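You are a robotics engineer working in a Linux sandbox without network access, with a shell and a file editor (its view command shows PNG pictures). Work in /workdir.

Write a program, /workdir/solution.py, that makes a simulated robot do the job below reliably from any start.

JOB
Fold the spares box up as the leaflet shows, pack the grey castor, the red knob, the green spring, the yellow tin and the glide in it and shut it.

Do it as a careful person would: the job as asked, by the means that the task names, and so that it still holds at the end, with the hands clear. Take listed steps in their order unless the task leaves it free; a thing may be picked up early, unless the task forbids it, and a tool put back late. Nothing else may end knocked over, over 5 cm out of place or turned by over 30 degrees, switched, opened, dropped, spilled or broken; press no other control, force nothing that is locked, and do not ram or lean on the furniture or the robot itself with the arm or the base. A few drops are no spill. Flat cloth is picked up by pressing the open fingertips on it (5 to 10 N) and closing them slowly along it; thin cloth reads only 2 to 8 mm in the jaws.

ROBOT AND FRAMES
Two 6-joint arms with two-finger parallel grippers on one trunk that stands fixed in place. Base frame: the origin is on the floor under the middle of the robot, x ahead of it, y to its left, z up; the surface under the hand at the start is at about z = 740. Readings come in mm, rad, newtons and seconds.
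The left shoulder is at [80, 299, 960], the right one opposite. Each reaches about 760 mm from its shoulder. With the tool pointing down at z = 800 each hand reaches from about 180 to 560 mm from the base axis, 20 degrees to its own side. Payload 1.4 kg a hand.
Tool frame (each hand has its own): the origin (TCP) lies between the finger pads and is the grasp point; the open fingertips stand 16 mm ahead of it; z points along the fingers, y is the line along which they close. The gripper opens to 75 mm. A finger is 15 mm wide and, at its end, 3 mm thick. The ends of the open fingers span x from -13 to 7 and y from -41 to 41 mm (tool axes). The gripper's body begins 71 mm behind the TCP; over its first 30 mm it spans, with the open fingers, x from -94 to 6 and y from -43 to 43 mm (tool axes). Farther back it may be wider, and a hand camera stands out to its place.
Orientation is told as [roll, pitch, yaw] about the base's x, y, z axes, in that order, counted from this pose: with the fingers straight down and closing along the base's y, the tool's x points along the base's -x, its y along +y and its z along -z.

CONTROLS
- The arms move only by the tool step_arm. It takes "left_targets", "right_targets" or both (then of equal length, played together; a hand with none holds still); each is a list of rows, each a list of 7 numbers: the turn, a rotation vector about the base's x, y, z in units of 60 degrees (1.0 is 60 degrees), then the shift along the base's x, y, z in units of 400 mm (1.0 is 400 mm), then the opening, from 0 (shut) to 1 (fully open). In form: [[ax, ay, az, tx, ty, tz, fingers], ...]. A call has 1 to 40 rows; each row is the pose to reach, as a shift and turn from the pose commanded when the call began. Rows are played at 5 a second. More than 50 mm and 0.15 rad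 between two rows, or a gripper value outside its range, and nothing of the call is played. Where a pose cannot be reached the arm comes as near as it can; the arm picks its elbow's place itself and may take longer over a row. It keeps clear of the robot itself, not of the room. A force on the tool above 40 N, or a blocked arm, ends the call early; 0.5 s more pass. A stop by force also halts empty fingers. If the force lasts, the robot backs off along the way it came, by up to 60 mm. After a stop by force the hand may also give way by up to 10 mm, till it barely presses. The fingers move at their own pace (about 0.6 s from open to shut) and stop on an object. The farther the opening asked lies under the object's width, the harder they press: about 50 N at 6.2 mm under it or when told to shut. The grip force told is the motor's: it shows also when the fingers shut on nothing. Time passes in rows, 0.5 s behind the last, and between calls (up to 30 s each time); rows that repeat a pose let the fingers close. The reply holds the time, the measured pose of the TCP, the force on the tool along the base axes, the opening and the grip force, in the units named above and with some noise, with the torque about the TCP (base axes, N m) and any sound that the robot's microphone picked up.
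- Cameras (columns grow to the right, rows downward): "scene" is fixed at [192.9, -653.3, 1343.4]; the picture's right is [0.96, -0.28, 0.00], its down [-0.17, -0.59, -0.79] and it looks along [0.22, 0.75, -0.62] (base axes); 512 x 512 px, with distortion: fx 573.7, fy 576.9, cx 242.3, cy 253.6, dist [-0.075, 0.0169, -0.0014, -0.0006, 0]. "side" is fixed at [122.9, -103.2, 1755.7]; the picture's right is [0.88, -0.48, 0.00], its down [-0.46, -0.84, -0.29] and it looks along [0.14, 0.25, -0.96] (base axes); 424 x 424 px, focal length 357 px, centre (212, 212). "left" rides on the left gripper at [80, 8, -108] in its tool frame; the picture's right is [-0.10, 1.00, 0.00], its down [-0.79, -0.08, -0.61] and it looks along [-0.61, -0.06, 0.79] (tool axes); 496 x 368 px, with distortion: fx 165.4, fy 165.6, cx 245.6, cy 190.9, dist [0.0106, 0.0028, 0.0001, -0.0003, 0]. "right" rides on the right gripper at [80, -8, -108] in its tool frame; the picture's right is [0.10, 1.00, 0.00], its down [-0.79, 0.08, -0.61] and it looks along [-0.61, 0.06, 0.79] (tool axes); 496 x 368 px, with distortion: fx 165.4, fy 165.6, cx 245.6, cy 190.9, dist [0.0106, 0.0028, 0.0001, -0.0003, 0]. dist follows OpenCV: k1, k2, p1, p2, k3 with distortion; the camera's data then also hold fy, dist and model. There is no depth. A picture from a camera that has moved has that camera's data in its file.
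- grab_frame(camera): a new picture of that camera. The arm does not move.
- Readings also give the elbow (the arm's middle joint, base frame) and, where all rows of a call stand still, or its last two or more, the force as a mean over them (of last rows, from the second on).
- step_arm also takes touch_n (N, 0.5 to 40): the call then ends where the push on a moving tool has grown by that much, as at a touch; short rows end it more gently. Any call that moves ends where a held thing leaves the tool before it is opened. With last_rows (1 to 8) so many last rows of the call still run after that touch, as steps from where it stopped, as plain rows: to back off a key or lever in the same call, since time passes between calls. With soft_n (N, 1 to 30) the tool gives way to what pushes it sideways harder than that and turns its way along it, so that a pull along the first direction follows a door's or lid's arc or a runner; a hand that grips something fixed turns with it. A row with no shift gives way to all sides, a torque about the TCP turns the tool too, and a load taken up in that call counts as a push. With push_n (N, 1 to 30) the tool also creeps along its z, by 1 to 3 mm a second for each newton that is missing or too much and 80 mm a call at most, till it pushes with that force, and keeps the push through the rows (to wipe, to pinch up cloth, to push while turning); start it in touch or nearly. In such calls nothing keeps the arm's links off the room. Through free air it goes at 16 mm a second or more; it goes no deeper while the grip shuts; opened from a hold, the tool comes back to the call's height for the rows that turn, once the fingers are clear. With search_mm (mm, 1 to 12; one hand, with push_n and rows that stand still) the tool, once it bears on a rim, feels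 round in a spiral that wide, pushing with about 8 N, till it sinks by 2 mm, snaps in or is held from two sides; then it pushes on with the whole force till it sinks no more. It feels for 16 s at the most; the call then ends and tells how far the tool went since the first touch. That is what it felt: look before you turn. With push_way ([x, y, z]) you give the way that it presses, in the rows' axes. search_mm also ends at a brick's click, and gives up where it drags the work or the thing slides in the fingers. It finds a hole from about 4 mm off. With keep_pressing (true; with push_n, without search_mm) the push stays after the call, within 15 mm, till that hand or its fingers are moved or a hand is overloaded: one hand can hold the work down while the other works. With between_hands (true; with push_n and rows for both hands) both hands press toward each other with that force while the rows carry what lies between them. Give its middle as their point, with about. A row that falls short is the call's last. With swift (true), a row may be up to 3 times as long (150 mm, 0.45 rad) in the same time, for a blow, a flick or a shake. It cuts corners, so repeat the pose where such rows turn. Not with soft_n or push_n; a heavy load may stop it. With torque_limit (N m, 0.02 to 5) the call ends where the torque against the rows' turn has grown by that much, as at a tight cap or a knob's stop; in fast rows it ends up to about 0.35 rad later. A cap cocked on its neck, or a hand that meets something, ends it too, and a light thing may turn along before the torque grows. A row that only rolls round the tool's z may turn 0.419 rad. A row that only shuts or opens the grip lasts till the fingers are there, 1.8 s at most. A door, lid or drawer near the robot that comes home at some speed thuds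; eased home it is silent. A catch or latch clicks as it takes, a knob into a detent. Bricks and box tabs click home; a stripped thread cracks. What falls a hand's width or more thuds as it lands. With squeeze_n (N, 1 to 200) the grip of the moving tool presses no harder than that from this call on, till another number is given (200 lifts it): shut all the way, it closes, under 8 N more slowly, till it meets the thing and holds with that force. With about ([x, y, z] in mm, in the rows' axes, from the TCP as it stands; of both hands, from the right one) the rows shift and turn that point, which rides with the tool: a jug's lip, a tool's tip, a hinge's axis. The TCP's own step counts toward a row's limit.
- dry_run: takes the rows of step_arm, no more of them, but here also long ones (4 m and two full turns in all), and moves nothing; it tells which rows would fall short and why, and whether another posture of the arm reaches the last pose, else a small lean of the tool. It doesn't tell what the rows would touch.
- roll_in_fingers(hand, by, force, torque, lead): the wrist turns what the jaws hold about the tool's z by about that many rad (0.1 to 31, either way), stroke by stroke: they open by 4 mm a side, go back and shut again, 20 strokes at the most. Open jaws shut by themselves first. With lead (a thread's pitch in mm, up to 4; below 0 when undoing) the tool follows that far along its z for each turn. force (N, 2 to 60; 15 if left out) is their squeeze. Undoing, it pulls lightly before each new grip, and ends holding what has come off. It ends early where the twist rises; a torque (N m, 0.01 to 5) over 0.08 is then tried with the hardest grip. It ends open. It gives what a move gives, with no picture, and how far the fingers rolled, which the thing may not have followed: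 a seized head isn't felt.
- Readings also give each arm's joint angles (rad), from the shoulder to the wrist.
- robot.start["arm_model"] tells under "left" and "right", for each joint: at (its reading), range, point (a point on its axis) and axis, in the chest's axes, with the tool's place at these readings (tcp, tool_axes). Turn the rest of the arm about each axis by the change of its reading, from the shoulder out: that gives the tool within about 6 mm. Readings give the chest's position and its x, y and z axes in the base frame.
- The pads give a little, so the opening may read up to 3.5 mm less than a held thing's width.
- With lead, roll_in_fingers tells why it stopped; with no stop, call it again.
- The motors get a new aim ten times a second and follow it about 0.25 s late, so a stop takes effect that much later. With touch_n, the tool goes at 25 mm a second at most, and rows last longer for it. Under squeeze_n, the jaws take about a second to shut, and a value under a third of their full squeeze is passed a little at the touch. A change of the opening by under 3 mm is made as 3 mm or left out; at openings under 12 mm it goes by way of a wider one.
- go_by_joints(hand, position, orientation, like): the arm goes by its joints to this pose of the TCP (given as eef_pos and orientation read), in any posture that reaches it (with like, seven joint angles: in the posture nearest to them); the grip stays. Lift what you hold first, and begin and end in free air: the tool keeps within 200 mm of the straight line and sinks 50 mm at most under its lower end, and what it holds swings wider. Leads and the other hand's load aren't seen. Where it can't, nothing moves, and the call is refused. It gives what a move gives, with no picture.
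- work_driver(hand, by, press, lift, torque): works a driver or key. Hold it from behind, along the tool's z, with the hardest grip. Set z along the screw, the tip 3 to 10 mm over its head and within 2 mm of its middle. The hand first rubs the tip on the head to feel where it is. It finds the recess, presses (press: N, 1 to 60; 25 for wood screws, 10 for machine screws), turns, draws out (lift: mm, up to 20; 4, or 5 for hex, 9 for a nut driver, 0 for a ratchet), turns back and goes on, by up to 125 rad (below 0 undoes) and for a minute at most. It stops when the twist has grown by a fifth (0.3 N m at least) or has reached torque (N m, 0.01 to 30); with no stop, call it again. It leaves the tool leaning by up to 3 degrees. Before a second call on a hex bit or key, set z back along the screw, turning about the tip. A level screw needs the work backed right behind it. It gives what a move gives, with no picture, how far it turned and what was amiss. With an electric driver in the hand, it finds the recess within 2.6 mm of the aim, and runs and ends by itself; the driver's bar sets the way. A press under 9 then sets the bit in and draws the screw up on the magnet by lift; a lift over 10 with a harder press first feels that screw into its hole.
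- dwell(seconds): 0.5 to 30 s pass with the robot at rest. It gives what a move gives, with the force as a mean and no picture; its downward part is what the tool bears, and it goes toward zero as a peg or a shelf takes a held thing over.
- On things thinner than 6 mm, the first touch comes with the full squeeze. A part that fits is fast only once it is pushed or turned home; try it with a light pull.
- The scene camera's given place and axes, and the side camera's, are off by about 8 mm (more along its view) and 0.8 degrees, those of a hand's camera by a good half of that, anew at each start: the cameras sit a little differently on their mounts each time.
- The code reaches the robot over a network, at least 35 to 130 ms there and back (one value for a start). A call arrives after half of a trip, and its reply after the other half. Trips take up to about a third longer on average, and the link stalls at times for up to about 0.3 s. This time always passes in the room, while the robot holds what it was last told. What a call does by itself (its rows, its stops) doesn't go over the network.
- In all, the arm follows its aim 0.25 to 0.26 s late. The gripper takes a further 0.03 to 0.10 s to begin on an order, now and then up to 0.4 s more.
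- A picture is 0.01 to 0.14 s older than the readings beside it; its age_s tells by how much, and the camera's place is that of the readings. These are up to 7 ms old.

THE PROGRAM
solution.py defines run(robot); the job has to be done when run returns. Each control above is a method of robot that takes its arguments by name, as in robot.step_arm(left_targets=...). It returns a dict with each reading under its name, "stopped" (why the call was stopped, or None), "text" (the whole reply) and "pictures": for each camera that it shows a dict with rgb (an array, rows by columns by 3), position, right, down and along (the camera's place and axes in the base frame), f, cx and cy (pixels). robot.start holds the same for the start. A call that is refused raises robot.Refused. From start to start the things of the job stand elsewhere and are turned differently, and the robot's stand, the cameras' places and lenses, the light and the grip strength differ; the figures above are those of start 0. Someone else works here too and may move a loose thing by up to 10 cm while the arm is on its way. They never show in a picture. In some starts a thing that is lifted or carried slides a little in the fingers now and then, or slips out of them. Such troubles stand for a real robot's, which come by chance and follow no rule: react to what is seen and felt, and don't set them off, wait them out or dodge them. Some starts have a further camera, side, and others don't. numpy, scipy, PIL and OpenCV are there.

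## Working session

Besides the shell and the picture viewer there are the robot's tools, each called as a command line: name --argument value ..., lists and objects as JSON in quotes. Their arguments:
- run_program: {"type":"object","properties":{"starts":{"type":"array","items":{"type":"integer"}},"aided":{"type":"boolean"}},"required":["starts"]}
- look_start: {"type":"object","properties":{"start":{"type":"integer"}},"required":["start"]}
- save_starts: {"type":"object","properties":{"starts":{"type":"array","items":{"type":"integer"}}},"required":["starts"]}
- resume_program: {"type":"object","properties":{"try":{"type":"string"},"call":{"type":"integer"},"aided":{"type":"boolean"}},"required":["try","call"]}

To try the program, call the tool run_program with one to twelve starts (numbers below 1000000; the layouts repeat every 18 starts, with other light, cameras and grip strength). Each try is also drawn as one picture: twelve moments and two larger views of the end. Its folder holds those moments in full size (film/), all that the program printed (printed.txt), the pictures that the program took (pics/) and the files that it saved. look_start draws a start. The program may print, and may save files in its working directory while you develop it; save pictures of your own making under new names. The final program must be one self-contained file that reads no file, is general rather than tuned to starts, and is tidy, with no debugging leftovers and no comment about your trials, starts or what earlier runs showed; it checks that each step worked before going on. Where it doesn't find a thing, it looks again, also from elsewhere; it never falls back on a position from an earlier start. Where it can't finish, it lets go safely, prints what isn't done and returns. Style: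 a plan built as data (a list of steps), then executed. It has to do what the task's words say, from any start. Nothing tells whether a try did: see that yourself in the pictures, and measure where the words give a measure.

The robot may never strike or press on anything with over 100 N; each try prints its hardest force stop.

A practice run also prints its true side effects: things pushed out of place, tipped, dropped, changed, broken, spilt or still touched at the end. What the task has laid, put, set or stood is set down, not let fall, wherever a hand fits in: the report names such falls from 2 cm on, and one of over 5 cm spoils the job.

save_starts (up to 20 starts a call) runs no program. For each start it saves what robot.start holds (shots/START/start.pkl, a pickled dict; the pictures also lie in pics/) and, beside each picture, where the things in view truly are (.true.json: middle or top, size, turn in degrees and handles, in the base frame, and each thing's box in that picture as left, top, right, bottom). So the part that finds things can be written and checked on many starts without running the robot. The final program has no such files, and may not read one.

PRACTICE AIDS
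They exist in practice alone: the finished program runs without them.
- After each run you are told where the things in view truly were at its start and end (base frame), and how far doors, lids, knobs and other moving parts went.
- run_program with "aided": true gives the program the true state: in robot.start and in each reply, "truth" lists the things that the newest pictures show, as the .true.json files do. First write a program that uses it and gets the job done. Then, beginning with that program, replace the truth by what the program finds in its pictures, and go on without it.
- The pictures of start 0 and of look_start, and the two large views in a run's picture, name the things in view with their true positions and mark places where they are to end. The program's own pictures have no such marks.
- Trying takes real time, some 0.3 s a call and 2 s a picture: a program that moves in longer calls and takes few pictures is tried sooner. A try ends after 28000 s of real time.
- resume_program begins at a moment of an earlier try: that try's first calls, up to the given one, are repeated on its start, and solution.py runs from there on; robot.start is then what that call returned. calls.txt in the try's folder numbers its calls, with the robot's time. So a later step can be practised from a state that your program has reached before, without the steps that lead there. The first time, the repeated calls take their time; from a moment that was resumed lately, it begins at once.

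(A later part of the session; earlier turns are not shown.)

```bash
cd /workdir; cat src/e_move.py
```

```text
from e_find import *
# ---------------------------------------------------------------- holding, sliding and carrying

SHUT = np.vstack([FINGER, FINGER * [1, -1, 1, 1]])
FLOOR = 2 * HALF
INSIDE = np.array([[-80, -52], [80, 63]])  # the part of the floor that wings and flap leave free
PACKINGS = [{'grey castor': (-33 * s, 22, 70 + 50 * s), 'red knob': (0, -28, 0), 'green spring': (55 * s, -28, 0),
             'yellow tin': (37 * s, 34, 0), 'glide': (-55 * s, -27, 0)} for s in (1, -1)]  # x, y and turn in the box
LEANS = (-10, 5, 20, 32, 44)
HANDY = np.array([405, -15])               # where the arms get at all sides of the box


def stands_out(R, direction, depth=12):
    """How far the last `depth` mm of the shut fingers stand out from their tip in this direction."""
    near = SHUT[SHUT[:, 2] > TIP[2] - depth]
    way = times(np.swapaxes(R, -1, -2), direction)
    return np.max(way @ (near[:, :3] - TIP).T + near[:, 3], -1)


def clear(move, offset, **more):
    """A waypoint beside another, with no push."""
    return replace(move, pose=rigid(p=offset) @ move.pose, force=np.zeros(3), torque=np.zeros(3), **more)


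def past_shelf(arm, pose, spare_pose):
    """How much farther out a hand has to stand for its camera to see a spare past the shelf."""
    eye, near = (pose @ MOUNT[arm.name])[..., :3, 3], spare_pose[..., 0, 3] - 24
    edge, top = SHELF[0, 3] + 8, SHELF[3, 3]
    return np.maximum(edge - (near - edge) * (eye[..., 2] - top) / (top - TABLE) - eye[..., 0], 0)


def stations(way, step):
    """Places (x, y, yaw) of the box along a way, about `step` apart."""
    legs = [np.linspace(a, b, int(np.linalg.norm((b - a) * [1, 1, 250]) / step) + 2)[1:] for a, b in zip(way, way[1:])]
    return np.vstack([way[0], *legs])


class Mover(Finder):
    """Strokes that hold the card down, slide it, and carry the spares."""

    handled = None

    def lying(self):
        """The panels that lie on the table, or nearly."""
        return tuple(name for name, T in panel_frames(self.belief.folds()).items() if T[2, 2] > 0.9)

    def holding(self, xs, ys, best, on_wall=False, leans=(-28, 0, 28), way=(), folds={}):
        """Shut fingers press the card down at one of these places, if they can near `best`, and lead it along `way`."""
        touches = (*FRONT, *FRONT_EARS, 'lid', 'flap') if on_wall else self.lying()

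        def moves(arm, options):
            x, y, yaw, lean_x, lean_y = options.T
            R, box = hand(yaw, lean_x, lean_y), self.belief.box()
            low = FLOOR + WALL * on_wall + stands_out(R, -UP)
            over = [Move(box @ place(R, vec(x, y, low + z)), step=20, folds=folds, touches=touches * (z < 20))
                    for z in (70, 12, 0)]
            down, press = replace(over[2], force=-11 * UP, step=3, pause=1), arm.firmest(over[2].pose)
            cost = np.hypot(lean_x, lean_y) / 80 + on_wall * np.cos(rad(yaw)) ** 2 / 2
            if len(way):
                places = [flat_pose(*to) for to in way[1:]]
                return [*over[:2], replace(down, cost=cost),
                        *[replace(down, pose=to @ inverse(box) @ down.pose, box=to) for to in places]]
            return [*over[:2], down, replace(over[2], force=vec(0, 0, -press), cost=cost + (19 - press) / 5)]

        def mismatch(options, work):
            return np.hypot(*(options[:, :2] - best(work)).T) / 80

        options, frames = grid(xs, ys, range(-135, 181, 45), (-20, 0, 20), leans), panel_frames(self.belief.folds())
        off_card = np.min([card_distance(options[:, :3] * [1, 1, 0], name, frames[name]) for name in self.lying()], 0)
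        return Stroke(options[(off_card < 2) | on_wall], moves, mismatch)

    def chosen(self, stroke, hold=None, arms=None):
        choice = self.choose(stroke, hold, arms)[1]
        if choice is None:
            raise NoRoom('no room for the hands')
        return choice

    def begin(self, stroke, hold=None):
        """Choose a stroke, take hold, look from its first pose; returns the arm, its moves and the holder."""
        arm, option, held = self.chosen(stroke, hold)
        holder = self.other(arm) if hold else None
        if holder:
            first = hold.moves(holder, held)[0]
            self.travel(holder, first.pose, 0).wait(1)
            self.play()
            self.look(holder)
            *down, press = hold.moves(holder, held)
            self.follow(holder, down)
            self.play()
            self.note('hold', holder)
            holder.go(holder.pose(), press.push())
            self.play()
            self.belief.loosen(4)
        else:
            self.park(self.other(arm))
        first = stroke.moves(arm, option)[0]
        self.travel(arm, first.pose, first.opening).wait(1)
        self.play()
        self.look(arm)
        return arm, stroke.moves(arm, option), holder

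    def end(self, holder, slack=4):
        if holder:
            holder.rise(18)
            self.play()
        self.belief.loosen(slack)

    def pinch(self, names, options, height, folds={}):
        """Poses in the box frame with the pads on both faces of a panel, the tips this far from its crease.

        An option is the panel's number among the names, the place along its crease, the hand's flip and its lean.
        """
        number, along, flip, lean = options
        frames = panel_frames(self.belief.folds() | folds)
        F = np.array([frames[name] @ crease_frame(name) for name in names])[np.int32(number)]
        return F @ rigid(spin(1, np.pi / 2)) @ place(spin(0, rad(lean)) @ hand(90 * flip), vec(0, along, height))

    def dragging(self, way):
        """A standing side wall is pinched at its top and the box is led along a way of places (x, y, yaw)."""
        standing = [name for name in SIDES if 65 < self.belief.folds()[name] < 105]

        def moves(arm, options):
            def move(box, height, opening=3, **more):
                return Move(box @ self.pinch(standing, options.T, WALL - 20 + height), opening, touches=standing,
                            box=box, grip=3 * (opening == 3), **more)

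            start, *places = [self.belief.box(), *[flat_pose(*to) for to in way[1:]]]
            cost = abs(options.T[1]) / 100 + abs(options.T[3]) / 60
            return [move(start, 60, 36, cost=cost), move(start, 0, 36, step=12),
                    move(start, 0, pause=3), move(start, 3), *[move(to, 3, step=10) for to in places],
                    move(places[-1], 0, pause=2), move(places[-1], 0, 24, pause=2), move(places[-1], 70, 24, pause=1)]

        options = grid(range(len(standing)), (-35, 0, 35), (-1, 1), (-30, -15, 0, 15, 30))
        return Stroke(options, moves) if standing else None

    def shift_box(self, way):
        """Drag the box along a way by a wall, or if none can be held, slide it under the fingertips."""
        stroke = self.dragging(way)
        if stroke is None or self.choose(stroke)[1] is None:
            return self.slide(way)
        arm, moves, _ = self.begin(stroke)
        self.follow(arm, moves[1:3])
        self.play()
        if arm.width < 1.0:
            raise Trouble('the side wall is not in the fingers')
        self.follow(arm, moves[3:-2])
        self.belief.expect(Belief.PLACE, way[-1], [7, 7, 0.05])
        self.play()
        self.note('*dragged', arm)
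        self.follow(arm, moves[-2:])
        self.play()
        self.look(arm)

    def slide(self, way):
        """Both hands press on the card, far apart, and lead it along a way of places (x, y, yaw)."""
        front = self.holding((-35, 0, 35), (-105, -35), None, way=way)
        lid = self.holding((-35, 0, 35), (170, 215), lambda work: (0, 215), way=way)
        arm, option, held = self.chosen(front, lid)
        strokes = {arm: (front, option), self.other(arm): (lid, held)}
        for arm, (stroke, option) in strokes.items():
            self.travel(arm, stroke.moves(arm, option)[0].pose, 0).wait(1)
            self.play()
        for arm in strokes:
            self.look(arm)
        for arm, (stroke, option) in strokes.items():
            self.follow(arm, stroke.moves(arm, option)[:3])
        self.play()
        grips = {arm: inverse(self.belief.box()) @ arm.pose() for arm in strokes}
        pulls = {arm: np.zeros(2) for arm in strokes}
        for station in [*stations([self.belief.x[Belief.PLACE], *way[1:]], 10)[1:], *[way[-1]] * 3]:
            for arm, grip in grips.items():
                arm.go(flat_pose(*station) @ grip, [*pulls[arm], -11]).wait(1)
            self.level()
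            self.play()
            for arm, pull in pulls.items():
                pulls[arm] = capped(pull + 0.55 * arm.force_for(arm.lag() * [1, 1, 0])[:2], 13)
                self.note('slide', arm)
        for arm in strokes:
            arm.go(arm.pose(), -9 * UP).rise(18)
        self.play()
        self.belief.expect(Belief.PLACE, way[-1], [10, 10, 0.05])
        self.inspect()

    def card_points(self, places):
        """Points round the card's panels with the box at each of these places."""
        return apply(flat_pose(*np.transpose(places))[:, None], edge_points(panel_frames(self.belief.folds()))[::5])

    def way_to(self, goal):
        """A way for the box that keeps it off the leaflet and the shelf, or None."""
        start = self.belief.x[Belief.PLACE]
        nearer, solids = [min(start[0], goal[0]) - back for back in (0, 25)], [SHELF - [0, 0, 0, -4], *self.obstacles]
        detours = [[np.r_[x, start[1:]], np.r_[x, goal[1:]]] for x in nearer]
        for via in [[], *[detour[:1] for detour in detours], *detours]:
            points = self.card_points(stations([start, *via, goal], 12))
            room = np.min([solid_distance(points, planes).min(1) for planes in solids], 0)
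            if room[-1] > 14 and room.min() > min(room[0] - 0.5, 12):
                return [start, *via, goal]
        return None

    def near_card(self, way, wanted=30):
        """The spares on the table that the card would come close to on this way, or leave less room than wanted."""
        points = self.card_points(stations(way, 15))
        room = np.r_[np.full(len(points) - 1, 16), wanted]
        return [name for name, spare in self.spares.items()
                if name not in self.packed and (spare.distance(points).min(1) < room).any()]

    def effort(self, strokes, goal, without=()):
        """What the strokes would cost with the box at this place and these spares out of the way."""
        twin = copy.copy(self)
        twin.spares = {name: spare for name, spare in self.spares.items() if name not in without}
        twin.belief = copy.deepcopy(self.belief)
        twin.belief.x[Belief.PLACE] = goal
        return strokes(twin) + max(self.first_edge + 50 - goal[0], 0) / 20  # the base stays where table was seen

    def make_room(self, strokes, easy):
        """Slide the box and set spares aside, unless the strokes (a function that rates them) are easy already."""
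        for _ in range(3):
            cost = self.effort(strokes, self.belief.x[Belief.PLACE]) - 0.6
            if cost < easy:
                return
            self.place_leaflet()
            cost, way, blocking = self.better_place(strokes, cost, easy)
            if way is None:
                return
            if all(self.clear_away(name, way) for name in blocking) and len(way) > 1:
                self.shift_box([self.belief.x[Belief.PLACE], *way[1:]])
            easy = max(easy, cost) + 0.3

    def clear_away(self, name, way):
        """Take a spare out of the box's way; says whether a hand could."""
        try:
            self.set_aside(name, way, self.spares[name].pose[:3, 3])
        except NoRoom:
            if self.handled:
                raise
            self.spares[name].stuck = True
        return not self.spares[name].stuck

    def pick(self, names, strokes, easy):
        """The first of these panels whose strokes are easy already, or else the easiest, with room made for it."""
        costs = {}
        for name in names:
            costs[name] = self.effort(functools.partial(strokes, name=name), self.belief.x[Belief.PLACE])
            if costs[name] - 0.6 < easy:
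                return name
        name = min(costs, key=costs.get)
        self.make_room(functools.partial(strokes, name=name), easy)
        return name

    def better_place(self, strokes, cost, easy):
        """What the strokes cost at a better place for the box, the way there, and the spares that are in that way."""
        here, best, tried = self.belief.x[Belief.PLACE], (cost, None, ()), 0
        straight = np.pi * np.round(here[2] / np.pi)
        goals = grid(range(325, 446, 20), HANDY[1] + np.arange(-120, 121, 40),
                     straight + rad([-22, -14, -7, 0, 7, 14, 22]))
        odd = (np.linalg.norm((goals - [*HANDY, straight]) / [50, 150, 0.6], axis=1)
               + np.linalg.norm((goals - here) / [500, 500, 2], axis=1))
        ways = itertools.islice(filter(None, map(self.way_to, goals[np.argsort(odd)])), 24)
        rooms = itertools.cycle([30] * 7 + [100])
        for way, wanted in itertools.chain([([here], 30)], zip(ways, rooms), [([here], 100)]):
            blocking = self.near_card(way, wanted)
            if len(way) == 1 and not blocking or any(self.spares[name].stuck for name in blocking):
                continue
            cost, tried = self.effort(strokes, way[-1], blocking) + 0.2 * len(blocking), tried + 1
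            if cost < best[0]:
                best = cost, way, blocking
            if best[0] < easy + tried / 12:
                break
        return best

    def taking(self, name):
        """A spare is gripped from above and lifted; an option is the hand's yaw on it and its lean."""
        spare = self.spares[name]

        def moves(arm, options):
            yaw, lean = options.T
            wide = min(spare.width + 36, OPEN)

            def move(height, opening, **more):
                return Move(shift(0, 0, height) @ spare.pose @ spare.grasp(yaw, lean), opening, touches=(name,), **more)

            cost = abs(lean - 10) / 50 + np.minimum(abs(np.sin(rad(yaw))) * 2, 0.8) * bool(spare.period)
            out = past_shelf(arm, move(55, wide).pose, spare.pose)
            return [clear(move(70, OPEN), vec(out, 0, 0), cost=cost + out / 40),
                    clear(move(40, wide), vec(out, 0, 0), pause=1),
                    move(40, wide, step=15), move(0, wide, step=8, pause=1),
                    move(0, spare.width, grip=OPEN, pause=5), move(60, spare.width, grip=OPEN, step=15)]

        return Stroke(grid(spare.grips or range(0, 360, 20), LEANS), moves)

    def setting(self, name, goals, costs):
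        """A spare is set down; an option is the grasp and the number of one of these poses."""
        spare = self.spares[name]

        def moves(arm, options):
            yaw, lean, goal = options.T

            def move(height, free=0, **more):
                pose = shift(0, 0, height) @ goals[np.int32(goal)] @ spare.grasp(yaw, lean)
                return Move(pose, spare.width + free, grip=OPEN * (free == 0), touches=(name,), **more)

            cost = costs[np.int32(goal)] + past_shelf(arm, move(70).pose, goals[np.int32(goal)]) / 20
            return [move(75, cost=cost), move(12, step=12), move(0, force=-1.5 * UP, step=3, pause=2),
                    move(0, 9, pause=3), move(70, 9, step=12)]

        return Stroke(grid(spare.grips or [0], LEANS, range(len(goals))), moves)

    def plan_carry(self, name, taking, setting, slack):
        """The arm and grasp with which a spare is taken and set down most easily, and the ways to set it down then.

        To do both with one grasp may cost `slack` more than to do each in the easiest way.
        """
        best, choice, apart = np.inf, None, np.full(2, np.inf)
        for arm in self.arms:
            takes, costs, _ = self.rate(arm, taking.moves(arm, taking.options))
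            sets, set_costs, _ = self.rate(arm, setting.moves(arm, setting.options))
            apart = np.minimum(apart, [costs.min(initial=np.inf), set_costs.min(initial=np.inf)])
            for grasp, cost in zip(taking.options[takes], costs):
                same = (setting.options[sets, :2] == grasp * [bool(self.spares[name].period), 1]).all(1)
                if same.any() and cost + set_costs[same].min() < best:
                    best = cost + set_costs[same].min()
                    choice = arm, grasp, replace(setting, options=setting.options[sets[same]])
        if choice is None or best > apart.sum() + slack:
            raise NoRoom(f'no hand can carry the {name} there')
        return choice

    def sight(self, arm, name):
        """Look for a spare where it should be; says how far off it is."""
        spare, lens, self.handled = self.spares[name], self.picture(arm), name
        self.fit([lens])
        for reach in (20, 120):
            score, pose = spare.match(lens, spare.pose[:2, 3], reach, spare.pose[2, 3] - TABLE)
            others = [other.pose for other in self.spares.values() if other is not spare and other.pose is not None]
            if score > 1 and all(gap(pose, other)[0] > 22 for other in others):
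                if spare.period:
                    turns = [pose @ rigid(spin(2, a)) for a in rad(np.arange(0, 360, spare.period))]
                    pose = min(turns, key=lambda turned: gap(turned, spare.pose)[1])
                (distance, angle), spare.pose, self.handled = gap(pose, spare.pose), pose, None
                return distance + 20 * angle
        raise Trouble(f'the {name} is not where it was')

    def carry(self, name, goals, costs, slack=np.inf):
        """Pick a spare up and set it down at the best of these poses."""
        spare, taking = self.spares[name], self.taking(name)
        for tolerance in (9, 9, 12, 16, 20):
            arm, grasp, setting = self.plan_carry(name, taking, self.setting(name, goals, costs), slack)
            self.park(self.other(arm))
            self.travel(arm, taking.moves(arm, grasp)[0].pose, OPEN).wait(2)
            self.play()
            if self.sight(arm, name) > tolerance:
                continue
            self.follow(arm, taking.moves(arm, grasp)[1:2])
            self.play()
            if self.sight(arm, name) < tolerance:
                break
        else:
            raise Trouble(f'the {name} does not stay where it is seen')
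        self.handled, (*_, above, down, grip, lift) = name, taking.moves(arm, grasp)
        self.follow(arm, [above, down])
        self.play()
        self.note('down', arm)
        if arm.lag()[2] < -9:
            raise Trouble(f'the fingers do not get down beside the {name}')
        self.bear(arm, name, [grip], squeeze_n=30)
        arm.load, arm.bulk = down, 26.0
        self.bear(arm, name, [lift])
        option = self.chosen(setting, arms=[arm])[1]
        self.travel(arm, setting.moves(arm, option)[0].pose).wait(2)
        self.bear(arm, name, [])
        self.fit([self.picture(arm)])
        moves = setting.moves(arm, option)
        self.bear(arm, name, moves[:3])
        self.note('*set', arm)
        if arm.lag()[2] < -14:
            raise Trouble(f'the {name} does not get down')
        spare.pose = rigid(p=-arm.lag() * [1, 1, 0]) @ goals[int(option[2])]
        arm.load, arm.bulk = None, 0.0
        self.follow(arm, moves[3:])
        self.play(squeeze_n=UNLIMITED)
        self.handled = None
        return arm

    def bear(self, arm, name, moves, **options):
        self.follow(arm, moves)
        self.play(**options)
        self.check_load(arm, name)

    def check_load(self, arm, name):
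        if not 0.6 * self.spares[name].width < arm.width < self.spares[name].width + 14:
            raise Trouble(f'the {name} is not in the fingers')

    def set_aside(self, name, way, near):
        """Carry a spare to a free place near this point that is well clear of the box's way."""
        spare, last = self.spares[name], way[-1]
        places = np.array([*stations(way, 15), [*HANDY, np.pi * np.round(last[2] / np.pi)]])
        before_front = apply(flat_pose(*places[-2:].T), [0, -235, 0])
        card = np.vstack([self.card_points(places).reshape(-1, 3)[::3], before_front])
        spots = grid(np.arange(max(self.first_edge + 20, 240), 570, 20), self.middle + np.arange(-520, 521, 20),
                     [TABLE + 10])
        room = [np.linalg.norm(spots[:, None] - card, axis=-1).min(1) - 15,
                *[solid_distance(spots, planes) - 30 for planes in self.obstacles],
                *[other.distance(spots) for other in self.spares.values() if other is not spare]]
        cost = np.linalg.norm(spots - near, axis=1) / 150 + np.exp((65 - np.min(room, 0)) / 12)
        best = np.argsort(cost)[:8]
        x, y, yaw = np.r_[tuple(np.c_[spots[best, :2], np.full(len(best), a)] for a in rad(np.arange(0, 360, 45)))].T
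        self.sight(self.carry(name, flat_pose(x, y, yaw), np.tile(cost[best], 8)), name)

    def places_in_box(self, name, reach, step):
        """Poses for a spare within reach of its slot in either packing, and how much is wrong with each."""
        spare, box, poses, costs = self.spares[name], self.belief.box(), [], []
        shifts = np.arange(-reach, reach + 1, step)
        offsets = grid(shifts, shifts, (-15, 0, 15) if spare.period and reach < 20 else range(0, 360, 30))
        for slots in PACKINGS:
            x, y, yaw = (slots[name] + offsets).T
            pose = box @ rigid(spin(2, rad(yaw)), vec(x, y, FLOOR))
            centres, radii = apply(pose[:, None], spare.balls * [1, 1, 0]), spare.balls[:, 2]
            local = apply(inverse(box), centres)[..., :2]
            room = [np.minimum(local - INSIDE[0], INSIDE[1] - local).min(-1) + 6,
                    *[self.spares[other].distance(centres) for other in self.packed]]
            astray = sum(np.linalg.norm(self.spares[other].pose[:2, 3] - apply(box, vec(*slots[other][:2], 0))[:2])
                         for other in self.packed)
            poses.append(pose)
            crowding = np.exp((4 - (np.min(room, 0) - radii).min(1)) / 2)
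            costs.append(np.hypot(*offsets.T[:2]) / 12 + crowding + astray / 30
                         + bool(spare.period) * 20 * np.sin(np.pi * offsets[:, 2] / 360) ** 2)
        poses, costs = np.vstack(poses), np.hstack(costs)
        best = np.argsort(costs)[:min(np.sum(costs < costs.min() + 2 + reach / 8), 200 if spare.period else 900)]
        return poses[best], costs[best]

    def pack(self, name):
        """Set a spare down in its slot, by way of a handier place if that helps, or else wherever it fits."""
        spare = self.spares[name]
        for reach, step, slack in ((5, 5, 1.2), (5, 5, 1.2), (15, 5, np.inf), (120, 8, np.inf)):
            try:
                return self.see_packed(self.carry(name, *self.places_in_box(name, reach, step), slack), name)
            except NoRoom:
                if self.handled or reach > 15:
                    raise
            if not spare.relayed:
                spare.relayed = True
                self.set_aside(name, [self.belief.x[Belief.PLACE]], vec(self.belief.x[0], spare.pose[1, 3], TABLE))

    def see_packed(self, arm, name):
        """Look whether a spare lies where it was set down in the box; if it is not seen, it has to be sought."""
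        spare, lens = self.spares[name], self.picture(arm)
        self.fit([lens])
        self.handled = None if spare.match(lens, spare.pose[:2, 3], 20, FLOOR)[0] > 1 else name

    def in_box(self, name):
        """Whether a spare lies within the walls of the box."""
        x, y, _ = apply(inverse(self.belief.box()), self.spares[name].pose[:3, 3])
        return self.belief.folds()['front'] > 80 and abs(x) < 90 and abs(y) < 70

    def under_lid(self, name):
        """Whether a spare lies where it does not keep wings or flap from coming down."""
        spare = self.spares[name]
        centres = apply(inverse(self.belief.box()) @ spare.pose, spare.balls * [1, 1, 0])[:, :2]
        room = np.minimum(centres - INSIDE[0], INSIDE[1] + [0, 10] - centres).min(1) - spare.balls[:, 2]
        return self.in_box(name) and room.min() > -12
```

```bash
cd /workdir; cat src/e_find.py; ls runs | tail -15
```

```text
from d_plan import *
# ---------------------------------------------------------------- finding things on the table

CELL = 2.0
TABLE_TOP = np.stack(np.meshgrid(np.arange(80, 860, CELL), np.arange(-640, 640, CELL), indexing='ij'), -1)
FAR_EDGE = 770
LIKENESS, LIKENESS_IN_BOX = 0.45, 0.28  # the least match at which a spare counts as seen
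PAD = np.array([-1, 0, 7.0])
TABLE_GREY, CARD_BROWN = (1, 1, 1), (0.65, 0.52, 0.35)
LEAFLET_HALF, LEAFLET_LEAN = 210, rad(30)
LEAFLET = np.array([[-np.cos(LEAFLET_LEAN), 0, np.sin(LEAFLET_LEAN), 0], [1, 0, 0, 200], [0, 0, 1, 270],
                    [0, 1, 0, LEAFLET_HALF], [0, -1, 0, LEAFLET_HALF]])


def square(half, cell):
    return np.stack(np.meshgrid(*[np.arange(-(half // cell), half // cell + 1) * cell] * 2, indexing='ij'), -1)


def plan_view(lens, places, height):
    """The picture as it falls on these places of a level plane over the table, and how well each is seen."""
    points = apply(inverse(lens.pose), vec(places[..., 0], places[..., 1], TABLE + height))
    return sample(lens.image, lens.pixels(points)), lens.shows(points, 2) * (300 / np.linalg.norm(points, axis=-1)) ** 6


def overview(lenses, height):
    """The table from above, put together from several pictures, and where it was seen."""
    views = [plan_view(lens, TABLE_TOP, height) for lens in lenses]
    total = sum(weight for _, weight in views)
    return np.float32(sum(rgb * weight[..., None] for rgb, weight in views) / (total[..., None] + 1e-12)), total > 0


def paint(canvas, cell, points, eye, height, colour):
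    """Fill the outline of a convex body as it falls, seen from `eye`, on a plan view centred on the origin."""
    fallen = eye + (points - eye) * (eye[2] - height) / np.maximum(eye[2] - points[:, 2:], 20)
    outline = cv2.convexHull(np.int32(8 * (fallen[:, 1::-1] / cell + len(canvas) // 2)))
    cv2.fillConvexPoly(canvas, outline, colour, shift=3)


def best_match(pairs, turns):
    """Where, and how turned, patterns gather most from their views of the table: the share and (x, y, turn)."""
    best = -np.inf, None
    for angle in turns:
        score = 0
        for evidence, pattern in pairs:
            M = cv2.getRotationMatrix2D((len(pattern) // 2,) * 2, np.degrees(angle), 1)
            score += cv2.filter2D(np.float32(evidence[::2, ::2]), -1, cv2.warpAffine(pattern, M, pattern.shape),
                                  borderType=cv2.BORDER_CONSTANT) / abs(pattern).sum() / len(pairs)
        if score.max() > best[0]:
            best = score.max(), np.r_[TABLE_TOP[::2, ::2].reshape(-1, 2)[score.argmax()], angle]
    return best


def card_evidence(rgb, seen):
    return np.clip((0.12 - abs(warmth(rgb) - 0.25)) / 0.04, -1, 1) * (seen > 0)


def card_mask(eye, folds, cell):
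    """Where the card falls on the table, seen from a point in the box frame."""
    card = np.zeros((2 * int(380 // cell) + 1,) * 2, np.float32)
    for name, frame in panel_frames(folds).items():
        paint(card, cell, apply(frame, vec(*PANELS[name].corners.T, 0)), eye, 2, 1)
    return card


def card_pattern(eye, folds):
    """The card (1) and the table round it (-1)."""
    card = card_mask(eye, folds, 2 * CELL)
    return 2 * card - cv2.dilate(card, np.ones((15, 15)))


def find_leaflet(lenses, nearest):
    """The pose of the middle of the leaflet's foot, a bright edge of known length beyond x = `nearest`, or None."""
    rgb, seen = overview(lenses, 0)
    light = cv2.blur(rgb[..., 1] + rgb[..., 2] / 2, (3, 3))
    step = np.roll(light, -2, 0) / (np.roll(light, 2, 0) + 1)
    evidence = np.clip((step - 1.15) / 0.2, 0, 1) * np.roll(warmth(rgb) < 0.14, 3, 0)
    evidence = np.where(cv2.erode(np.uint8(seen), np.ones((7, 7))), evidence, 0.3) * (TABLE_TOP[..., 0] > nearest)
    x, y = np.moveaxis(abs(square(LEAFLET_HALF + 60, 2 * CELL)), -1, 0)
    line = np.float32((x < 1) * np.where(y < LEAFLET_HALF, 1, -1))
    share, found = best_match([(evidence, line)], rad(np.arange(-40, 41)))
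    return flat_pose(*found) if share > 0.4 else None


def rings(*sizes):
    """Points of level circles, each given by its radius and height."""
    angles = rad(np.arange(0, 360, 18))
    return np.vstack([vec(r * np.cos(angles), r * np.sin(angles), z) for r, z in sizes])


def rod(radius, start, stop, y, z):
    return rings((radius, start), (radius, stop))[:, ::-1] + [0, y, z]


def tones(rgb):
    """Brightness and two hues, on scales where shade only adds a constant."""
    r, g, b = np.moveaxis(np.log(rgb + 0.06), -1, 0)
    return np.float32(np.stack([(r + g + b) / 3, 1.5 * (r - g), g - b], -1))


def detail(view):
    """The fine pattern of a view in tones, with the hues stressed."""
    return (view - cv2.blur(view, (13, 13))) * np.float32([1, 3, 3])


@dataclass
class Spare:
    """A part to be packed: its coloured convex pieces, painted in this order, and where it lies."""
    pieces: list
    balls: list               # (x, y, radius) of upright cylinders that hold it
    grip_height: float
    width: float
    period: float = 0.0       # the turn in degrees after which it looks the same; 0 if it is round
    grips: tuple = ()         # the hand's yaws on it that give a good hold, if it is not round
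    pose: np.ndarray = None
    relayed: bool = False     # whether it was brought nearer for packing
    stuck: bool = False       # whether no way was found to set it aside

    def __post_init__(self):
        self.grips = (*self.grips, *np.add(self.grips, 180))
        self.balls = np.array(self.balls, float)
        self.top = max(points[:, 2].max() for points, _ in self.pieces)

    def grasp(self, yaw, lean):
        return place(spin(2, rad(yaw)) @ hand(0, lean), self.grip_height * UP, PAD)

    def distance(self, points):
        x, y, z = beyond(points, moved(np.eye(3, 4), self.pose))
        beside = np.min([np.sqrt((x - a) ** 2 + (y - b) ** 2) - radius for a, b, radius in self.balls], 0)
        return np.sqrt(np.maximum(beside, 0) ** 2 + np.maximum(z - self.top, 0) ** 2)

    def match(self, lens, near, reach, floor=0.0, cell=1.25):
        """How well (1 is just enough), and at which pose, the part fits a picture within `reach` of a place."""
        places = near + square(reach + 55, cell)
        rgb, seen = plan_view(lens, places, floor + 20)
        if not seen.any():
            return 0.0, None
        ground = np.median(rgb[seen > 0], 0)
        view = tones(np.where(seen[..., None] > 0, rgb, ground) / ground[1])
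        eye, fits = lens.pose[:3, 3] - [*near, TABLE + floor], []
        for yaw in rad(np.arange(0, self.period, 10) if self.period else [0]):
            canvas = np.zeros(square(55, cell).shape[:2] + (3,), np.float32)
            for points, colour in self.pieces:
                paint(canvas, cell, points @ spin(2, yaw).T, eye, 20, colour)
            body = canvas[..., 0] > 0
            canvas[~body] = CARD_BROWN if floor else TABLE_GREY
            mask = cv2.dilate(np.uint8(body), cv2.getStructuringElement(cv2.MORPH_ELLIPSE, (int(16 / cell) | 1,) * 2))
            model, n = cv2.blur(tones(canvas), (3, 3)), len(canvas)
            score = cv2.matchTemplate(view, model, cv2.TM_CCOEFF_NORMED, mask=mask)
            score[~(abs(score) <= 1)] = 0
            i, j = np.unravel_index(score.argmax(), score.shape)
            fine = cv2.matchTemplate(detail(view[i:i + n, j:j + n]), detail(model), cv2.TM_CCOEFF_NORMED).item()
            pose = shift(0, 0, floor) @ flat_pose(*places[i + n // 2, j + n // 2], yaw)
            likeness = (score[i, j] + fine) / 2 / (LIKENESS_IN_BOX if floor else LIKENESS)
            fits.append((score[i, j] + 2 * fine, likeness, pose))
        return max(fits, key=lambda fit: fit[0])[1:]


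def make_spares():
    dark, metal, hood = (0.36, 0.36, 0.38), (1.15, 1.1, 0.95), rings((22.5, 8), (22.5, 25))
    castor = [(rings((20.5, 0), (20.5, 15)), (0.85, 0.85, 0.88)), (rings((17, 15), (17, 25)), (0.15, 0.15, 0.16)),
              (hood[hood[:, 0] > -3], (0.28, 0.28, 0.29)), (rod(6.5, 0, 25, 14, 23), (0.28, 0.28, 0.29)),
              (rod(4, 32, 46, 14, 23), (1.6, 1.55, 1.4)), (rings((19.7, 27), (19.7, 38)), (1.25, 1.25, 1.3)),
              (rings((14.6, 38)), (0.28, 0.28, 0.29))]
    knob = [(rings((21.5, 0), (21.5, 32)), (1.4, 0.38, 0.33))]
    spring = [(rod(13.5, -18, 18, 0, 13.5), (0.3, 0.66, 0.34))]
    tin = [(rings((23.5, 0), (23.5, 22)), (1.45, 1.1, 0.3))]
    glide = [(rings((21, 0), (21, 6), (8, 17)), dark), (rings((5, 18), (5, 40)), metal)]
    return {'grey castor': Spare(castor, [(0, 1, 22), (24, 15.5, 8), (43, 15.5, 7)], 18, 44, 360, (-20, 0, 20)),
            'red knob': Spare(knob, [(0, 0, 22)], 16, 43),
            'green spring': Spare(spring, [(-7, 0, 16), (7, 0, 16)], 13, 27, 180, (-20, 0, 20)),
            'yellow tin': Spare(tin, [(0, 0, 24)], 12, 47),
            'glide': Spare(glide, [(0, 0, 21)], 30, 10)}


def blobs(lenses, obstacles, count=20):
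    """The places on the table that stand out most, in colour, darkness or pattern, from all that lies round them."""
    rgb, seen = overview(lenses, 20)
    rgb[~seen] = ground = np.median(rgb[seen], 0)
    view = tones(rgb / ground[1])
    middle = cv2.blur(np.dstack([view, 3 * abs(view - cv2.blur(view, (9, 9)))[..., 0]]), (15, 15))
    around = [np.roll(middle, np.int32(np.round(22 * vec(np.cos(a), np.sin(a), 0)[:2])), (0, 1))
              for a in rad(np.arange(0, 360, 30))]
    contrast = np.percentile(np.linalg.norm(middle - around, axis=-1), 20, axis=0)
    contrast *= seen & (TABLE_TOP[..., 0] < FAR_EDGE)
    for planes in obstacles:
        contrast *= solid_distance(vec(*TABLE_TOP.T, TABLE + 10), planes).T > 0
    peaks = contrast * (contrast == cv2.dilate(contrast, np.ones((21, 21))))
    return TABLE_TOP.reshape(-1, 2)[np.argsort(-peaks.ravel())[:count]]


def best_lens(lenses, near):
    return max(lenses, key=lambda lens: np.percentile(plan_view(lens, near + square(35, 7), 20)[1], 5))


class Finder(Hands):
    """Looking at the table."""

    FIRST_VIEWS = [((295, 300, 930), 0, 0), ((400, 200, 1020), -10, 14), ((380, 170, 960), -65, 0)]
    MORE_VIEWS = [((430, 370, 990), 0, 20), ((270, 430, 930), 45, 0), ((310, 130, 960), -20, 0)]
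    CLOSE_VIEWS = [((350, 150, 880), 0, 0), ((320, 170, 840), -50, 0), ((340, 180, 825), 10, 20)]

    def views(self, views):
        """Pictures by both hands; a view is the left fingertips' place, yaw and lean, mirrored for the right."""
        lenses = []
        for point, yaw, lean in views:
            goals = {arm: place(hand(yaw * arm.side, lean), np.multiply(point, [1, arm.side, 1])) for arm in self.arms}
            ready = [arm for arm in self.arms
                     if self.margins(self.shapes(arm, arm.joints(goals[arm]), OPEN)).min() > 0.8]
            for arm in 2 * sorted(ready, key=lambda arm: arm.side * arm.plan[1, 3]):
                if gap(arm.plan, goals[arm])[0] > 15 or arm.opening < OPEN:
                    self.travel(arm, goals[arm], OPEN).wait(2)
                    self.play()
            lenses += map(self.picture, ready)
        return lenses

    def place_leaflet(self):
        """Find the leaflet in the first pictures, with the cameras as they are now calibrated."""
        for lens in self.first_lenses:
            lens.pose = self.belief.camera(lens, self.belief.x)
        leaflet = find_leaflet(self.first_lenses, self.first_edge + 120)
        if leaflet is not None:
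            self.obstacles = [moved(LEAFLET, leaflet)]

    def find_blank(self, lenses):
        flat = card_pattern(1e4 * UP, {})
        share, found = best_match([(card_evidence(*overview(lenses, 2)), flat)], rad(np.arange(-180, 180, 4)))
        self.belief.expect(Belief.PLACE, found, [15, 15, 0.06])
        self.belief.expect_folds(dict.fromkeys(CREASES, 0), 0.3)
        return share > 0.35 and self.fit(lenses)

    def find_spares(self, lenses, names):
        """Give each of these spares the place where it fits best; returns those that were not found."""
        fits = []
        for near in blobs(lenses, self.obstacles):
            lens, floor = best_lens(lenses, near), 2 * HALF * self.on_card(near)
            fits += [(*spare.match(lens, near, 24, floor), name) for name, spare in self.spares.items()]
        found = {}
        for score, pose, name in sorted(fits, key=lambda fit: -fit[0]):
            if score > 1 and name not in found and all(gap(pose, other)[0] > 25 for other in found.values()):
                found[name] = pose
        for name in set(names) & set(found):
            self.spares[name].pose = found[name]
        return [name for name in names if name not in found]

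    def on_card(self, point):
        local = apply(inverse(self.belief.box()), vec(*point, TABLE))
        return any(card_distance(local, name, frame) < 2 and frame[2, 2] > 0.9
                   for name, frame in panel_frames(self.belief.folds()).items())

    def survey(self):
        """Find the blank, the leaflet and the spares, and calibrate both arms on the blank's outline."""
        self.spares, self.obstacles, lenses = make_spares(), [], self.views(self.FIRST_VIEWS)
        if not self.find_blank(lenses):
            lenses += self.views(self.MORE_VIEWS)
            if not self.find_blank(lenses):
                raise Trouble('the blank was not found')
        outline = apply(self.belief.box(), edge_points(panel_frames({})))
        self.first_edge, self.middle = outline[:, 0].min(), outline[:, 1].mean()
        self.first_lenses = list(lenses)
        self.place_leaflet()
        for lens in self.views(self.CLOSE_VIEWS):
            self.fit([lens])
            self.first_lenses.append(lens)
        self.place_leaflet()
        if missing := self.seek(list(self.spares), lenses):
            raise Trouble('not found: ' + ', '.join(missing))

    def seek(self, names, lenses):
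        """Find spares in these pictures, or else from other places; returns those that were not found."""
        if missing := self.find_spares(lenses, names):
            more = self.views(self.MORE_VIEWS)
            self.fit(more)
            missing = self.find_spares(lenses + more, self.find_spares(more, missing))
        return missing

    def likeliest(self, lenses, guesses):
        """Of these guesses at some creases and the present belief, the one that best explains where card is seen."""
        box, places, folds = self.belief.box(), square(380, CELL), self.belief.folds()
        places = apply(box, vec(places[..., 0], places[..., 1], 0))[..., :2]
        guesses = [{name: folds[name] for name in guesses[0]}, *guesses]
        scores = 15.0 * (np.arange(len(guesses)) == 0)
        for lens in lenses:
            evidence = card_evidence(*plan_view(lens, places, 2))
            eye = apply(inverse(box), lens.pose[:3, 3])
            scores += [np.sum(evidence * card_mask(eye, folds | guess, CELL)) for guess in guesses]
        return guesses[scores.argmax()]

    def telling_views(self, arm, creases):
        """Poses of a hand, first those from which the card's outline tells most about these creases."""
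        box, folds = self.belief.box(), self.belief.folds()
        x, y, z, yaw = grid(range(-160, 161, 80), range(-160, 321, 80), (120, 190), range(-135, 181, 45)).T
        poses = box @ place(hand(yaw), vec(x, y, z))
        poses = poses[(joint_room(arm.joints(poses)) > 0.15) & (poses[:, 1, 3] * arm.side > -120)]
        poses = poses[self.clearances(arm, arm.joints(poses), 0).min(1) > 2.5]
        frames, lens, worth = panel_frames(folds), self.sights[arm], []
        points = np.array([edge_points(panel_frames(folds | {name: folds[name] + 1})) for name in creases])
        points = points.reshape(-1, len(EDGE_POINTS), 3)
        for pose in poses:
            V = inverse(pose @ MOUNT[arm.name]) @ box
            index, pixels, normals = silhouette(lens, {name: V @ T for name, T in frames.items()}, 3)
            motion = np.sum((lens.pixels(apply(V, points[:, index])) - pixels) * normals, -1)
            telling = np.log(abs(motion).sum(1) + 0.5) / np.arange(1, len(creases) + 1)
            worth.append(np.log(len(index) + 1) + telling.sum())
        return poses[np.argsort(worth)[::-1]]

    def view_box(self, creases):
        """A telling picture by each hand, while the other keeps out of the way."""
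        lenses = []
        for arm in sorted(self.arms, key=lambda arm: arm.side * arm.plan[1, 3]):
            self.park(self.other(arm))
            for pose in self.telling_views(arm, creases)[:1]:
                self.travel(arm, pose, 0).wait(2)
                self.play()
                lenses.append(self.picture(arm))
        return lenses

    def inspect(self, doubts=()):
        """Look at the box with both hands: where it lies now, and which guess of each list of doubts holds."""
        prior, creases = self.belief, [name for guesses in doubts for name in guesses[0]]
        for least, close in ((0.6, True), (0.45, False)):
            lenses, fits = self.view_box(creases) if close else self.views(self.FIRST_VIEWS), []
            for lost in (False, True):
                self.belief = copy.deepcopy(prior)
                if lost:
                    self.find_box(lenses)
                for guesses in doubts * min(len(doubts), 2):
                    self.belief.expect_folds(self.likeliest(lenses, guesses), 4)
                fits.append(self.belief.fitted(lenses))
                if fits[-1][0] > 0.75:
                    break
            self.belief = prior
            if self.adopt(lenses, *max(fits, key=lambda fit: fit[0]), least):
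                return
        raise Trouble('the box does not look as it should')

    def find_box(self, lenses):
        for spread in (40, 8):
            to_box = inverse(self.belief.box())
            pairs = [(card_evidence(*plan_view(lens, TABLE_TOP, 2)),
                      card_pattern(apply(to_box, lens.pose[:3, 3]), self.belief.folds())) for lens in lenses]
            _, found = best_match(pairs, self.belief.x[2] + rad(np.linspace(-spread, spread, 17)))
            self.belief.expect(Belief.PLACE, found, [7, 7, 0.04])
074_start95
074_start96
074_start99
075_start108
075_start110
075_start112
075_start113
075_start114
075_start115
075_start116
075_start119
075_start121
075_start122
075_start123
075_start125
```

```bash
cd /workdir; cat src/b_arm.py
```

```text
from a_base import *
# ---------------------------------------------------------------- the arms

DOWN = np.diag([-1.0, 1.0, -1.0])
LOWEST = np.array([-2.583, -1.536, 0.38, -1.536, 0.035, -2.059])
HIGHEST = np.array([3.019, 2.059, 3.054, 1.536, 3.107, 2.059])
STIFFNESS = np.array([75, 72, 75, 21, 18, 15.0])      # N m / rad of the servos
DRAG = np.array([3.5, 10, 7, 5, 6, 6]) * 1e-3         # rad by which friction makes a joint trail
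FLEX = np.array([1, 1.2, 0.5, 5, 7, 3]) * 1e-3        # rad / N m that the encoders do not see
PLAY = np.array([2.6, 0.6, 0, 0, 1, 0.7]) * 1e-3      # rad of backlash
LINK_WEIGHTS = np.array([0, 1.4, 1, 0.45, 0.4, 0.75]) * 9.81
TIP = np.array([0, 0, 16.0])
OPEN = 75.0


def chain(side, q):
    """Points on the six joint axes, the axes, and the tool's pose. side: 1 left, -1 right."""
    q = np.moveaxis(q, -1, 0)
    A0 = spin(2, q[0])
    A1 = A0 @ spin(1, q[1])
    A2 = A1 @ spin(1, q[2] - np.pi / 2)
    A3 = A2 @ spin(1, q[3] - np.pi / 2)
    A4 = A3 @ spin(0, np.pi / 2 - q[4])
    A5 = A4 @ spin(2, -q[5])
    steps = [0 * A0[..., 0] + [60, -300, 960], A0 @ [20, 0, 0], A1 @ [0, 0, 264], A2 @ [245, 0, 60],
             A3 @ [0, 0, -74], 0 * A0[..., 0], A5 @ [-44, 0, -166.3]]
    mirror = np.array([1, -side, 1])
    points = np.cumsum(np.stack(steps, -2), -2) * mirror
    axes = np.stack([A0[..., 2], A0[..., 1], A0[..., 1], A0[..., 1], -A3[..., 0], -A4[..., 2]], -2)
    R = A5 @ DOWN * np.outer(mirror, mirror)
    return points[..., :6, :], axes * mirror * -side, rigid(R, points[..., 6, :])


def joints_of(side, T):
    """Joint angles for tool pose(s); beyond its reach the elbow comes out over-stretched."""
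    mirror = np.array([1, -side, 1])
    M = T[..., :3, :3] * np.outer(mirror, mirror) @ DOWN
    wrist = T[..., :3, 3] * mirror + M @ [44, 0, 166.3] - [60, -300, 960]
    q0 = np.arctan2(wrist[..., 1], wrist[..., 0])
    N = spin(2, -q0) @ M
    pitch = np.arctan2(N[..., 0, 2], N[..., 2, 2])
    out = np.hypot(wrist[..., 0], wrist[..., 1]) - 20 + 74 * np.sin(pitch)
    up = wrist[..., 2] + 74 * np.cos(pitch)
    upper, fore = 264.0, np.hypot(245, 60)
    cosine = (out ** 2 + up ** 2 - upper ** 2 - fore ** 2) / (2 * upper * fore)
    bend = np.arccos(np.clip(cosine, -1, 1))
    q1 = np.arctan2(out, up) - np.arctan2(fore * np.sin(bend), upper + fore * np.cos(bend))
    q2 = bend + np.arctan2(60, 245) - np.maximum(cosine - 1, 0)
    return np.stack([q0, q1, q2, pitch - q1 - q2 + np.pi, np.arccos(np.clip(-N[..., 1, 2], -1, 1)),
                     -np.arctan2(N[..., 1, 0], N[..., 1, 1])], -1)


def joint_room(q):
    return np.minimum(q - LOWEST, HIGHEST - q).min(-1)


def hand(yaw, lean_x=0.0, lean_y=0.0):
    """Tool orientation: fingers down, turned by yaw, then their tips swung towards +x and +y."""
    return spin(1, -rad(lean_x)) @ spin(0, rad(lean_y)) @ spin(2, rad(yaw)) @ DOWN


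def place(R, point, at=TIP):
    """The tool pose with orientation R that has the tool's point `at` at `point`."""
    return rigid(R, np.asarray(point, float) - times(R, at))


def rows_to(A, B):
    """The poses of the fewest rows that lead from one pose to another."""
    distance, angle = gap(A, B)
    n = int(max(distance / 48, angle / 0.145)) + 1
    return [blend(A, B, k / n) for k in range(1, n + 1)]


class Arm:
    """Turns true poses and wanted forces into rows for a soft arm with calibration errors.

    The calibration holds six joint offsets, the camera's mount and the pose of the arm's foot.
    """

    def __init__(self, name, reply, calibration):
        self.name, self.side = name, 1 if name == 'left' else -1
        self.calibration = calibration
        self.heading = np.zeros(6)
        self.at, self.load, self.bulk, self.mishaps = TIP, None, 0.0, []
        self.home = place(hand(15 * self.side), [290, 400 * self.side, 930])
        self.read(reply)
        self.opening, self.aim, self.settled = OPEN, self.told, np.inf
        self.restart()

    def read(self, reply):
        R = Rotation.from_euler('xyz', reply[self.name + '_orientation']).as_matrix() @ DOWN
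        self.told = rigid(R, reply[self.name + '_eef_pos'])
        self.force = np.array(reply[self.name + '_force'], float)
        self.width = float(reply[self.name + '_width'])

    def restart(self):
        """Drop the queued rows and plan on from where the tool is."""
        self.rows, self.push, self.last_row = [], np.zeros(6), self.aim
        self.plan = self.pose()
        self.q = self.joints(self.plan)

    def settle(self):
        """A stop may leave the robot's aim elsewhere than thought; the next readings in free air tell where."""
        if self.settled < 4 and self.load is None and not self.push.any():
            self.settled += 1
            aim = chain(self.side, joints_of(self.side, self.told) + DRAG * self.heading)[2]
            self.aim = blend(self.aim, aim, 1 / self.settled)

    def foot(self, calibration):
        centre = np.array([60, 300 * self.side, 960.0])
        R = turn(calibration[15:18])
        return rigid(R, centre + calibration[12:15] - R @ centre)

    def joints(self, T):
        return joints_of(self.side, inverse(self.foot(self.calibration)) @ T)

    def yielding(self, q, push, at):
        """What the joints give unseen under weight and push, and the torques of the push."""
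        P, Z, T = chain(self.side, q)
        lever = apply(T, at)[..., None, :] - P
        torque = np.sum(np.cross(Z, lever) * push[..., None, :3] + Z * push[..., None, 3:], -1) * 1e-3
        centres = (P + P[..., [0, 2, 3, 4, 4, 5], :]) / 2
        centres[..., 5, :] += 70 * Z[..., 5, :]
        carried = np.triu(np.ones((6, 6))) * LINK_WEIGHTS
        moment = carried @ centres - P * carried.sum(1)[:, None]
        weight = (moment[..., 0] * Z[..., 1] - moment[..., 1] * Z[..., 0]) * 1e-3
        return FLEX * (weight - torque) - PLAY * np.clip(self.heading + torque / 0.3, -1, 1), torque

    def aim_joints(self, q, push, at):
        give, torque = self.yielding(q, push, at)
        return q - self.calibration[:6] - give + torque / STIFFNESS

    def softness(self, T, at=TIP):
        """The matrix of how far (mm / N) a point of the tool gives way."""
        P, Z, tool = chain(self.side, self.joints(T))
        speed = np.cross(Z, apply(tool, at)[..., None, :] - P)
        return np.swapaxes(speed, -1, -2) @ (speed / STIFFNESS[:, None]) * 1e-3

    def firmest(self, T, at=TIP):
        """The hardest press downwards that does not take the aim so far off that the arm counts as blocked."""
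        return np.minimum(19, 88 / np.linalg.norm(self.softness(T, at)[..., 2], axis=-1))

    def bent_joints(self):
        q = joints_of(self.side, self.told)
        return q + self.yielding(q, self.push, self.at)[0]

    def pose(self, calibration=None, bent=None):
        """Where the tool truly is."""
        calibration = self.calibration if calibration is None else calibration
        bent = self.bent_joints() if bent is None else bent
        return self.foot(calibration) @ chain(self.side, bent + calibration[:6])[2]

    def lag(self):
        return apply(self.plan, self.at) - apply(self.pose(), self.at)

    def force_for(self, offset):
        """The force by which the aim has to change to move the tool's point so far, rather too little than too much."""
        return np.linalg.solve(self.softness(self.plan, self.at) + 0.3 * np.eye(3), offset)

    def add(self, q, push):
        self.heading = np.clip(self.heading + 3 * (q - self.q) / DRAG, -1, 1)
        aim = self.aim_joints(q, push, self.at) + DRAG * self.heading
        T = chain(self.side, np.clip(aim, LOWEST - 0.025, HIGHEST + 0.025))[2]
        self.rows += [(row, self.opening) for row in rows_to(self.last_row, T)]
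        self.last_row, self.q = T, q

    def go(self, T, push=(), opening=None, at=None, step=30.0):
        """Queue a straight move of the tool's point `at`, ending with this force and torque there."""
        push = np.r_[push, np.zeros(6 - len(push))]
        self.opening = self.opening if opening is None else opening
        self.at = self.at if at is None else at
        point = rigid(p=self.at)
        distance, angle = gap(self.plan @ point, T @ point)
        n = int(max(distance / step, angle / 0.12, np.linalg.norm((push - self.push)[:3]) / 4.5)) + 1
        for u in np.arange(1, n + 1) / n:
            pose = blend(self.plan @ point, T @ point, u) @ inverse(point)
            self.add(self.joints(pose), self.push + u * (push - self.push))
        self.plan, self.push = T, push
        return self

    def swing(self, path):
        """Queue a free move through these joint angles."""
        self.push = np.zeros(6)
        for q in path:
            self.add(q, self.push)
        self.plan = self.foot(self.calibration) @ chain(self.side, self.q)[2]
        return self

    def wait(self, rows=1, opening=None):
        self.opening = self.opening if opening is None else opening
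        self.rows += [(self.last_row, self.opening)] * rows
        return self

    def targets(self):
        return [[*rotvec(T[:3, :3] @ self.aim[:3, :3].T) / rad(60), *(T[:3, 3] - self.aim[:3, 3]) / 400, opening / OPEN]
                for T, opening in self.rows[:40]]

    def played(self, count, short=(0, 0)):
        """Take rows off the queue, the last of which fell short by this distance and angle."""
        before, last = [self.aim, *[T for T, _ in self.rows]][count - 1:count + 1]
        self.aim = blend(last, before, min(1, np.max(np.divide(short, np.maximum(gap(before, last), (1, 0.02))))))
        self.rows = self.rows[count:]

    def rise(self, height):
        return self.go(self.plan).go(shift(0, 0, height) @ self.plan)


def beads(a, b, n):
    return np.linspace(a, b, n)


def finger_beads():
    """Spheres (x, y, z, radius) that fill one shut finger, from its tip up."""
    rows = []
    for depth, n in ((2, 2), (11, 3), (23, 4), (38, 5), (56, 5), (74, 5)):
        taper = np.interp(np.linspace(0, 1, n), [0, 0.35, 1], [0.3 if depth > 30 else 0.12, 0.28, 0.12])
        radius = (3.5 + depth * taper) / 2
        x = np.linspace(7 - radius[0], -8 - 1.08 * depth + radius[-1], n)
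        rows.append(np.c_[x, radius, np.full(n, 16 - depth), radius])
    return np.vstack(rows)


FINGER = finger_beads()
BODY = np.vstack([beads((-10, -29, -86, 23), (-76, -26, -86, 23), 3), beads((-10, 29, -86, 23), (-76, 26, -86, 23), 3),
                  beads((-44, 0, -115, 33), (-44, 0, -175, 33), 3), beads((10, 0, -125, 14), (86, 0, -116, 20), 4)])
HAND = 2 * len(FINGER) + len(BODY)
TIP_BEADS = np.flatnonzero(np.tile(FINGER[:, 2] > 0, 2))
PAD_BEADS = np.flatnonzero(np.tile(FINGER[:, 2] > -45, 2))
RADII = np.r_[FINGER[:, 3], FINGER[:, 3], BODY[:, 3], [36] * 2, [38] * 5, [42, 48, 52], [50, 46, 44, 44]]


def arm_beads(side, q, opening):
    """Centres of the spheres (RADII) that fill fingers, hand, wrist and arm."""
    P, Z, T = chain(side, q)
    finger = FINGER[:, :3] + vec(0, np.asarray(opening)[..., None] / 2, 0)
    body = np.broadcast_to(BODY[:, :3], finger.shape[:-2] + (len(BODY), 3))
    tool = np.concatenate([finger, finger * [1, -1, 1], body], -2)
    shoulder, elbow, fore, wrist = (P[..., k:k + 1, :] for k in (1, 2, 3, 4))
    forward = Z[..., 4:5, :] * side
    return np.concatenate([tool @ np.swapaxes(T[..., :3, :3], -1, -2) + T[..., None, :3, 3],
                           wrist + forward * [[45], [70]], wrist + (fore - wrist) * [[0.55], [1]],
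                           fore + (elbow - fore) * np.linspace(0.15, 1, 6)[:, None],
                           elbow + (shoulder - elbow) * np.linspace(0.18, 0.72, 4)[:, None]], -2)
```

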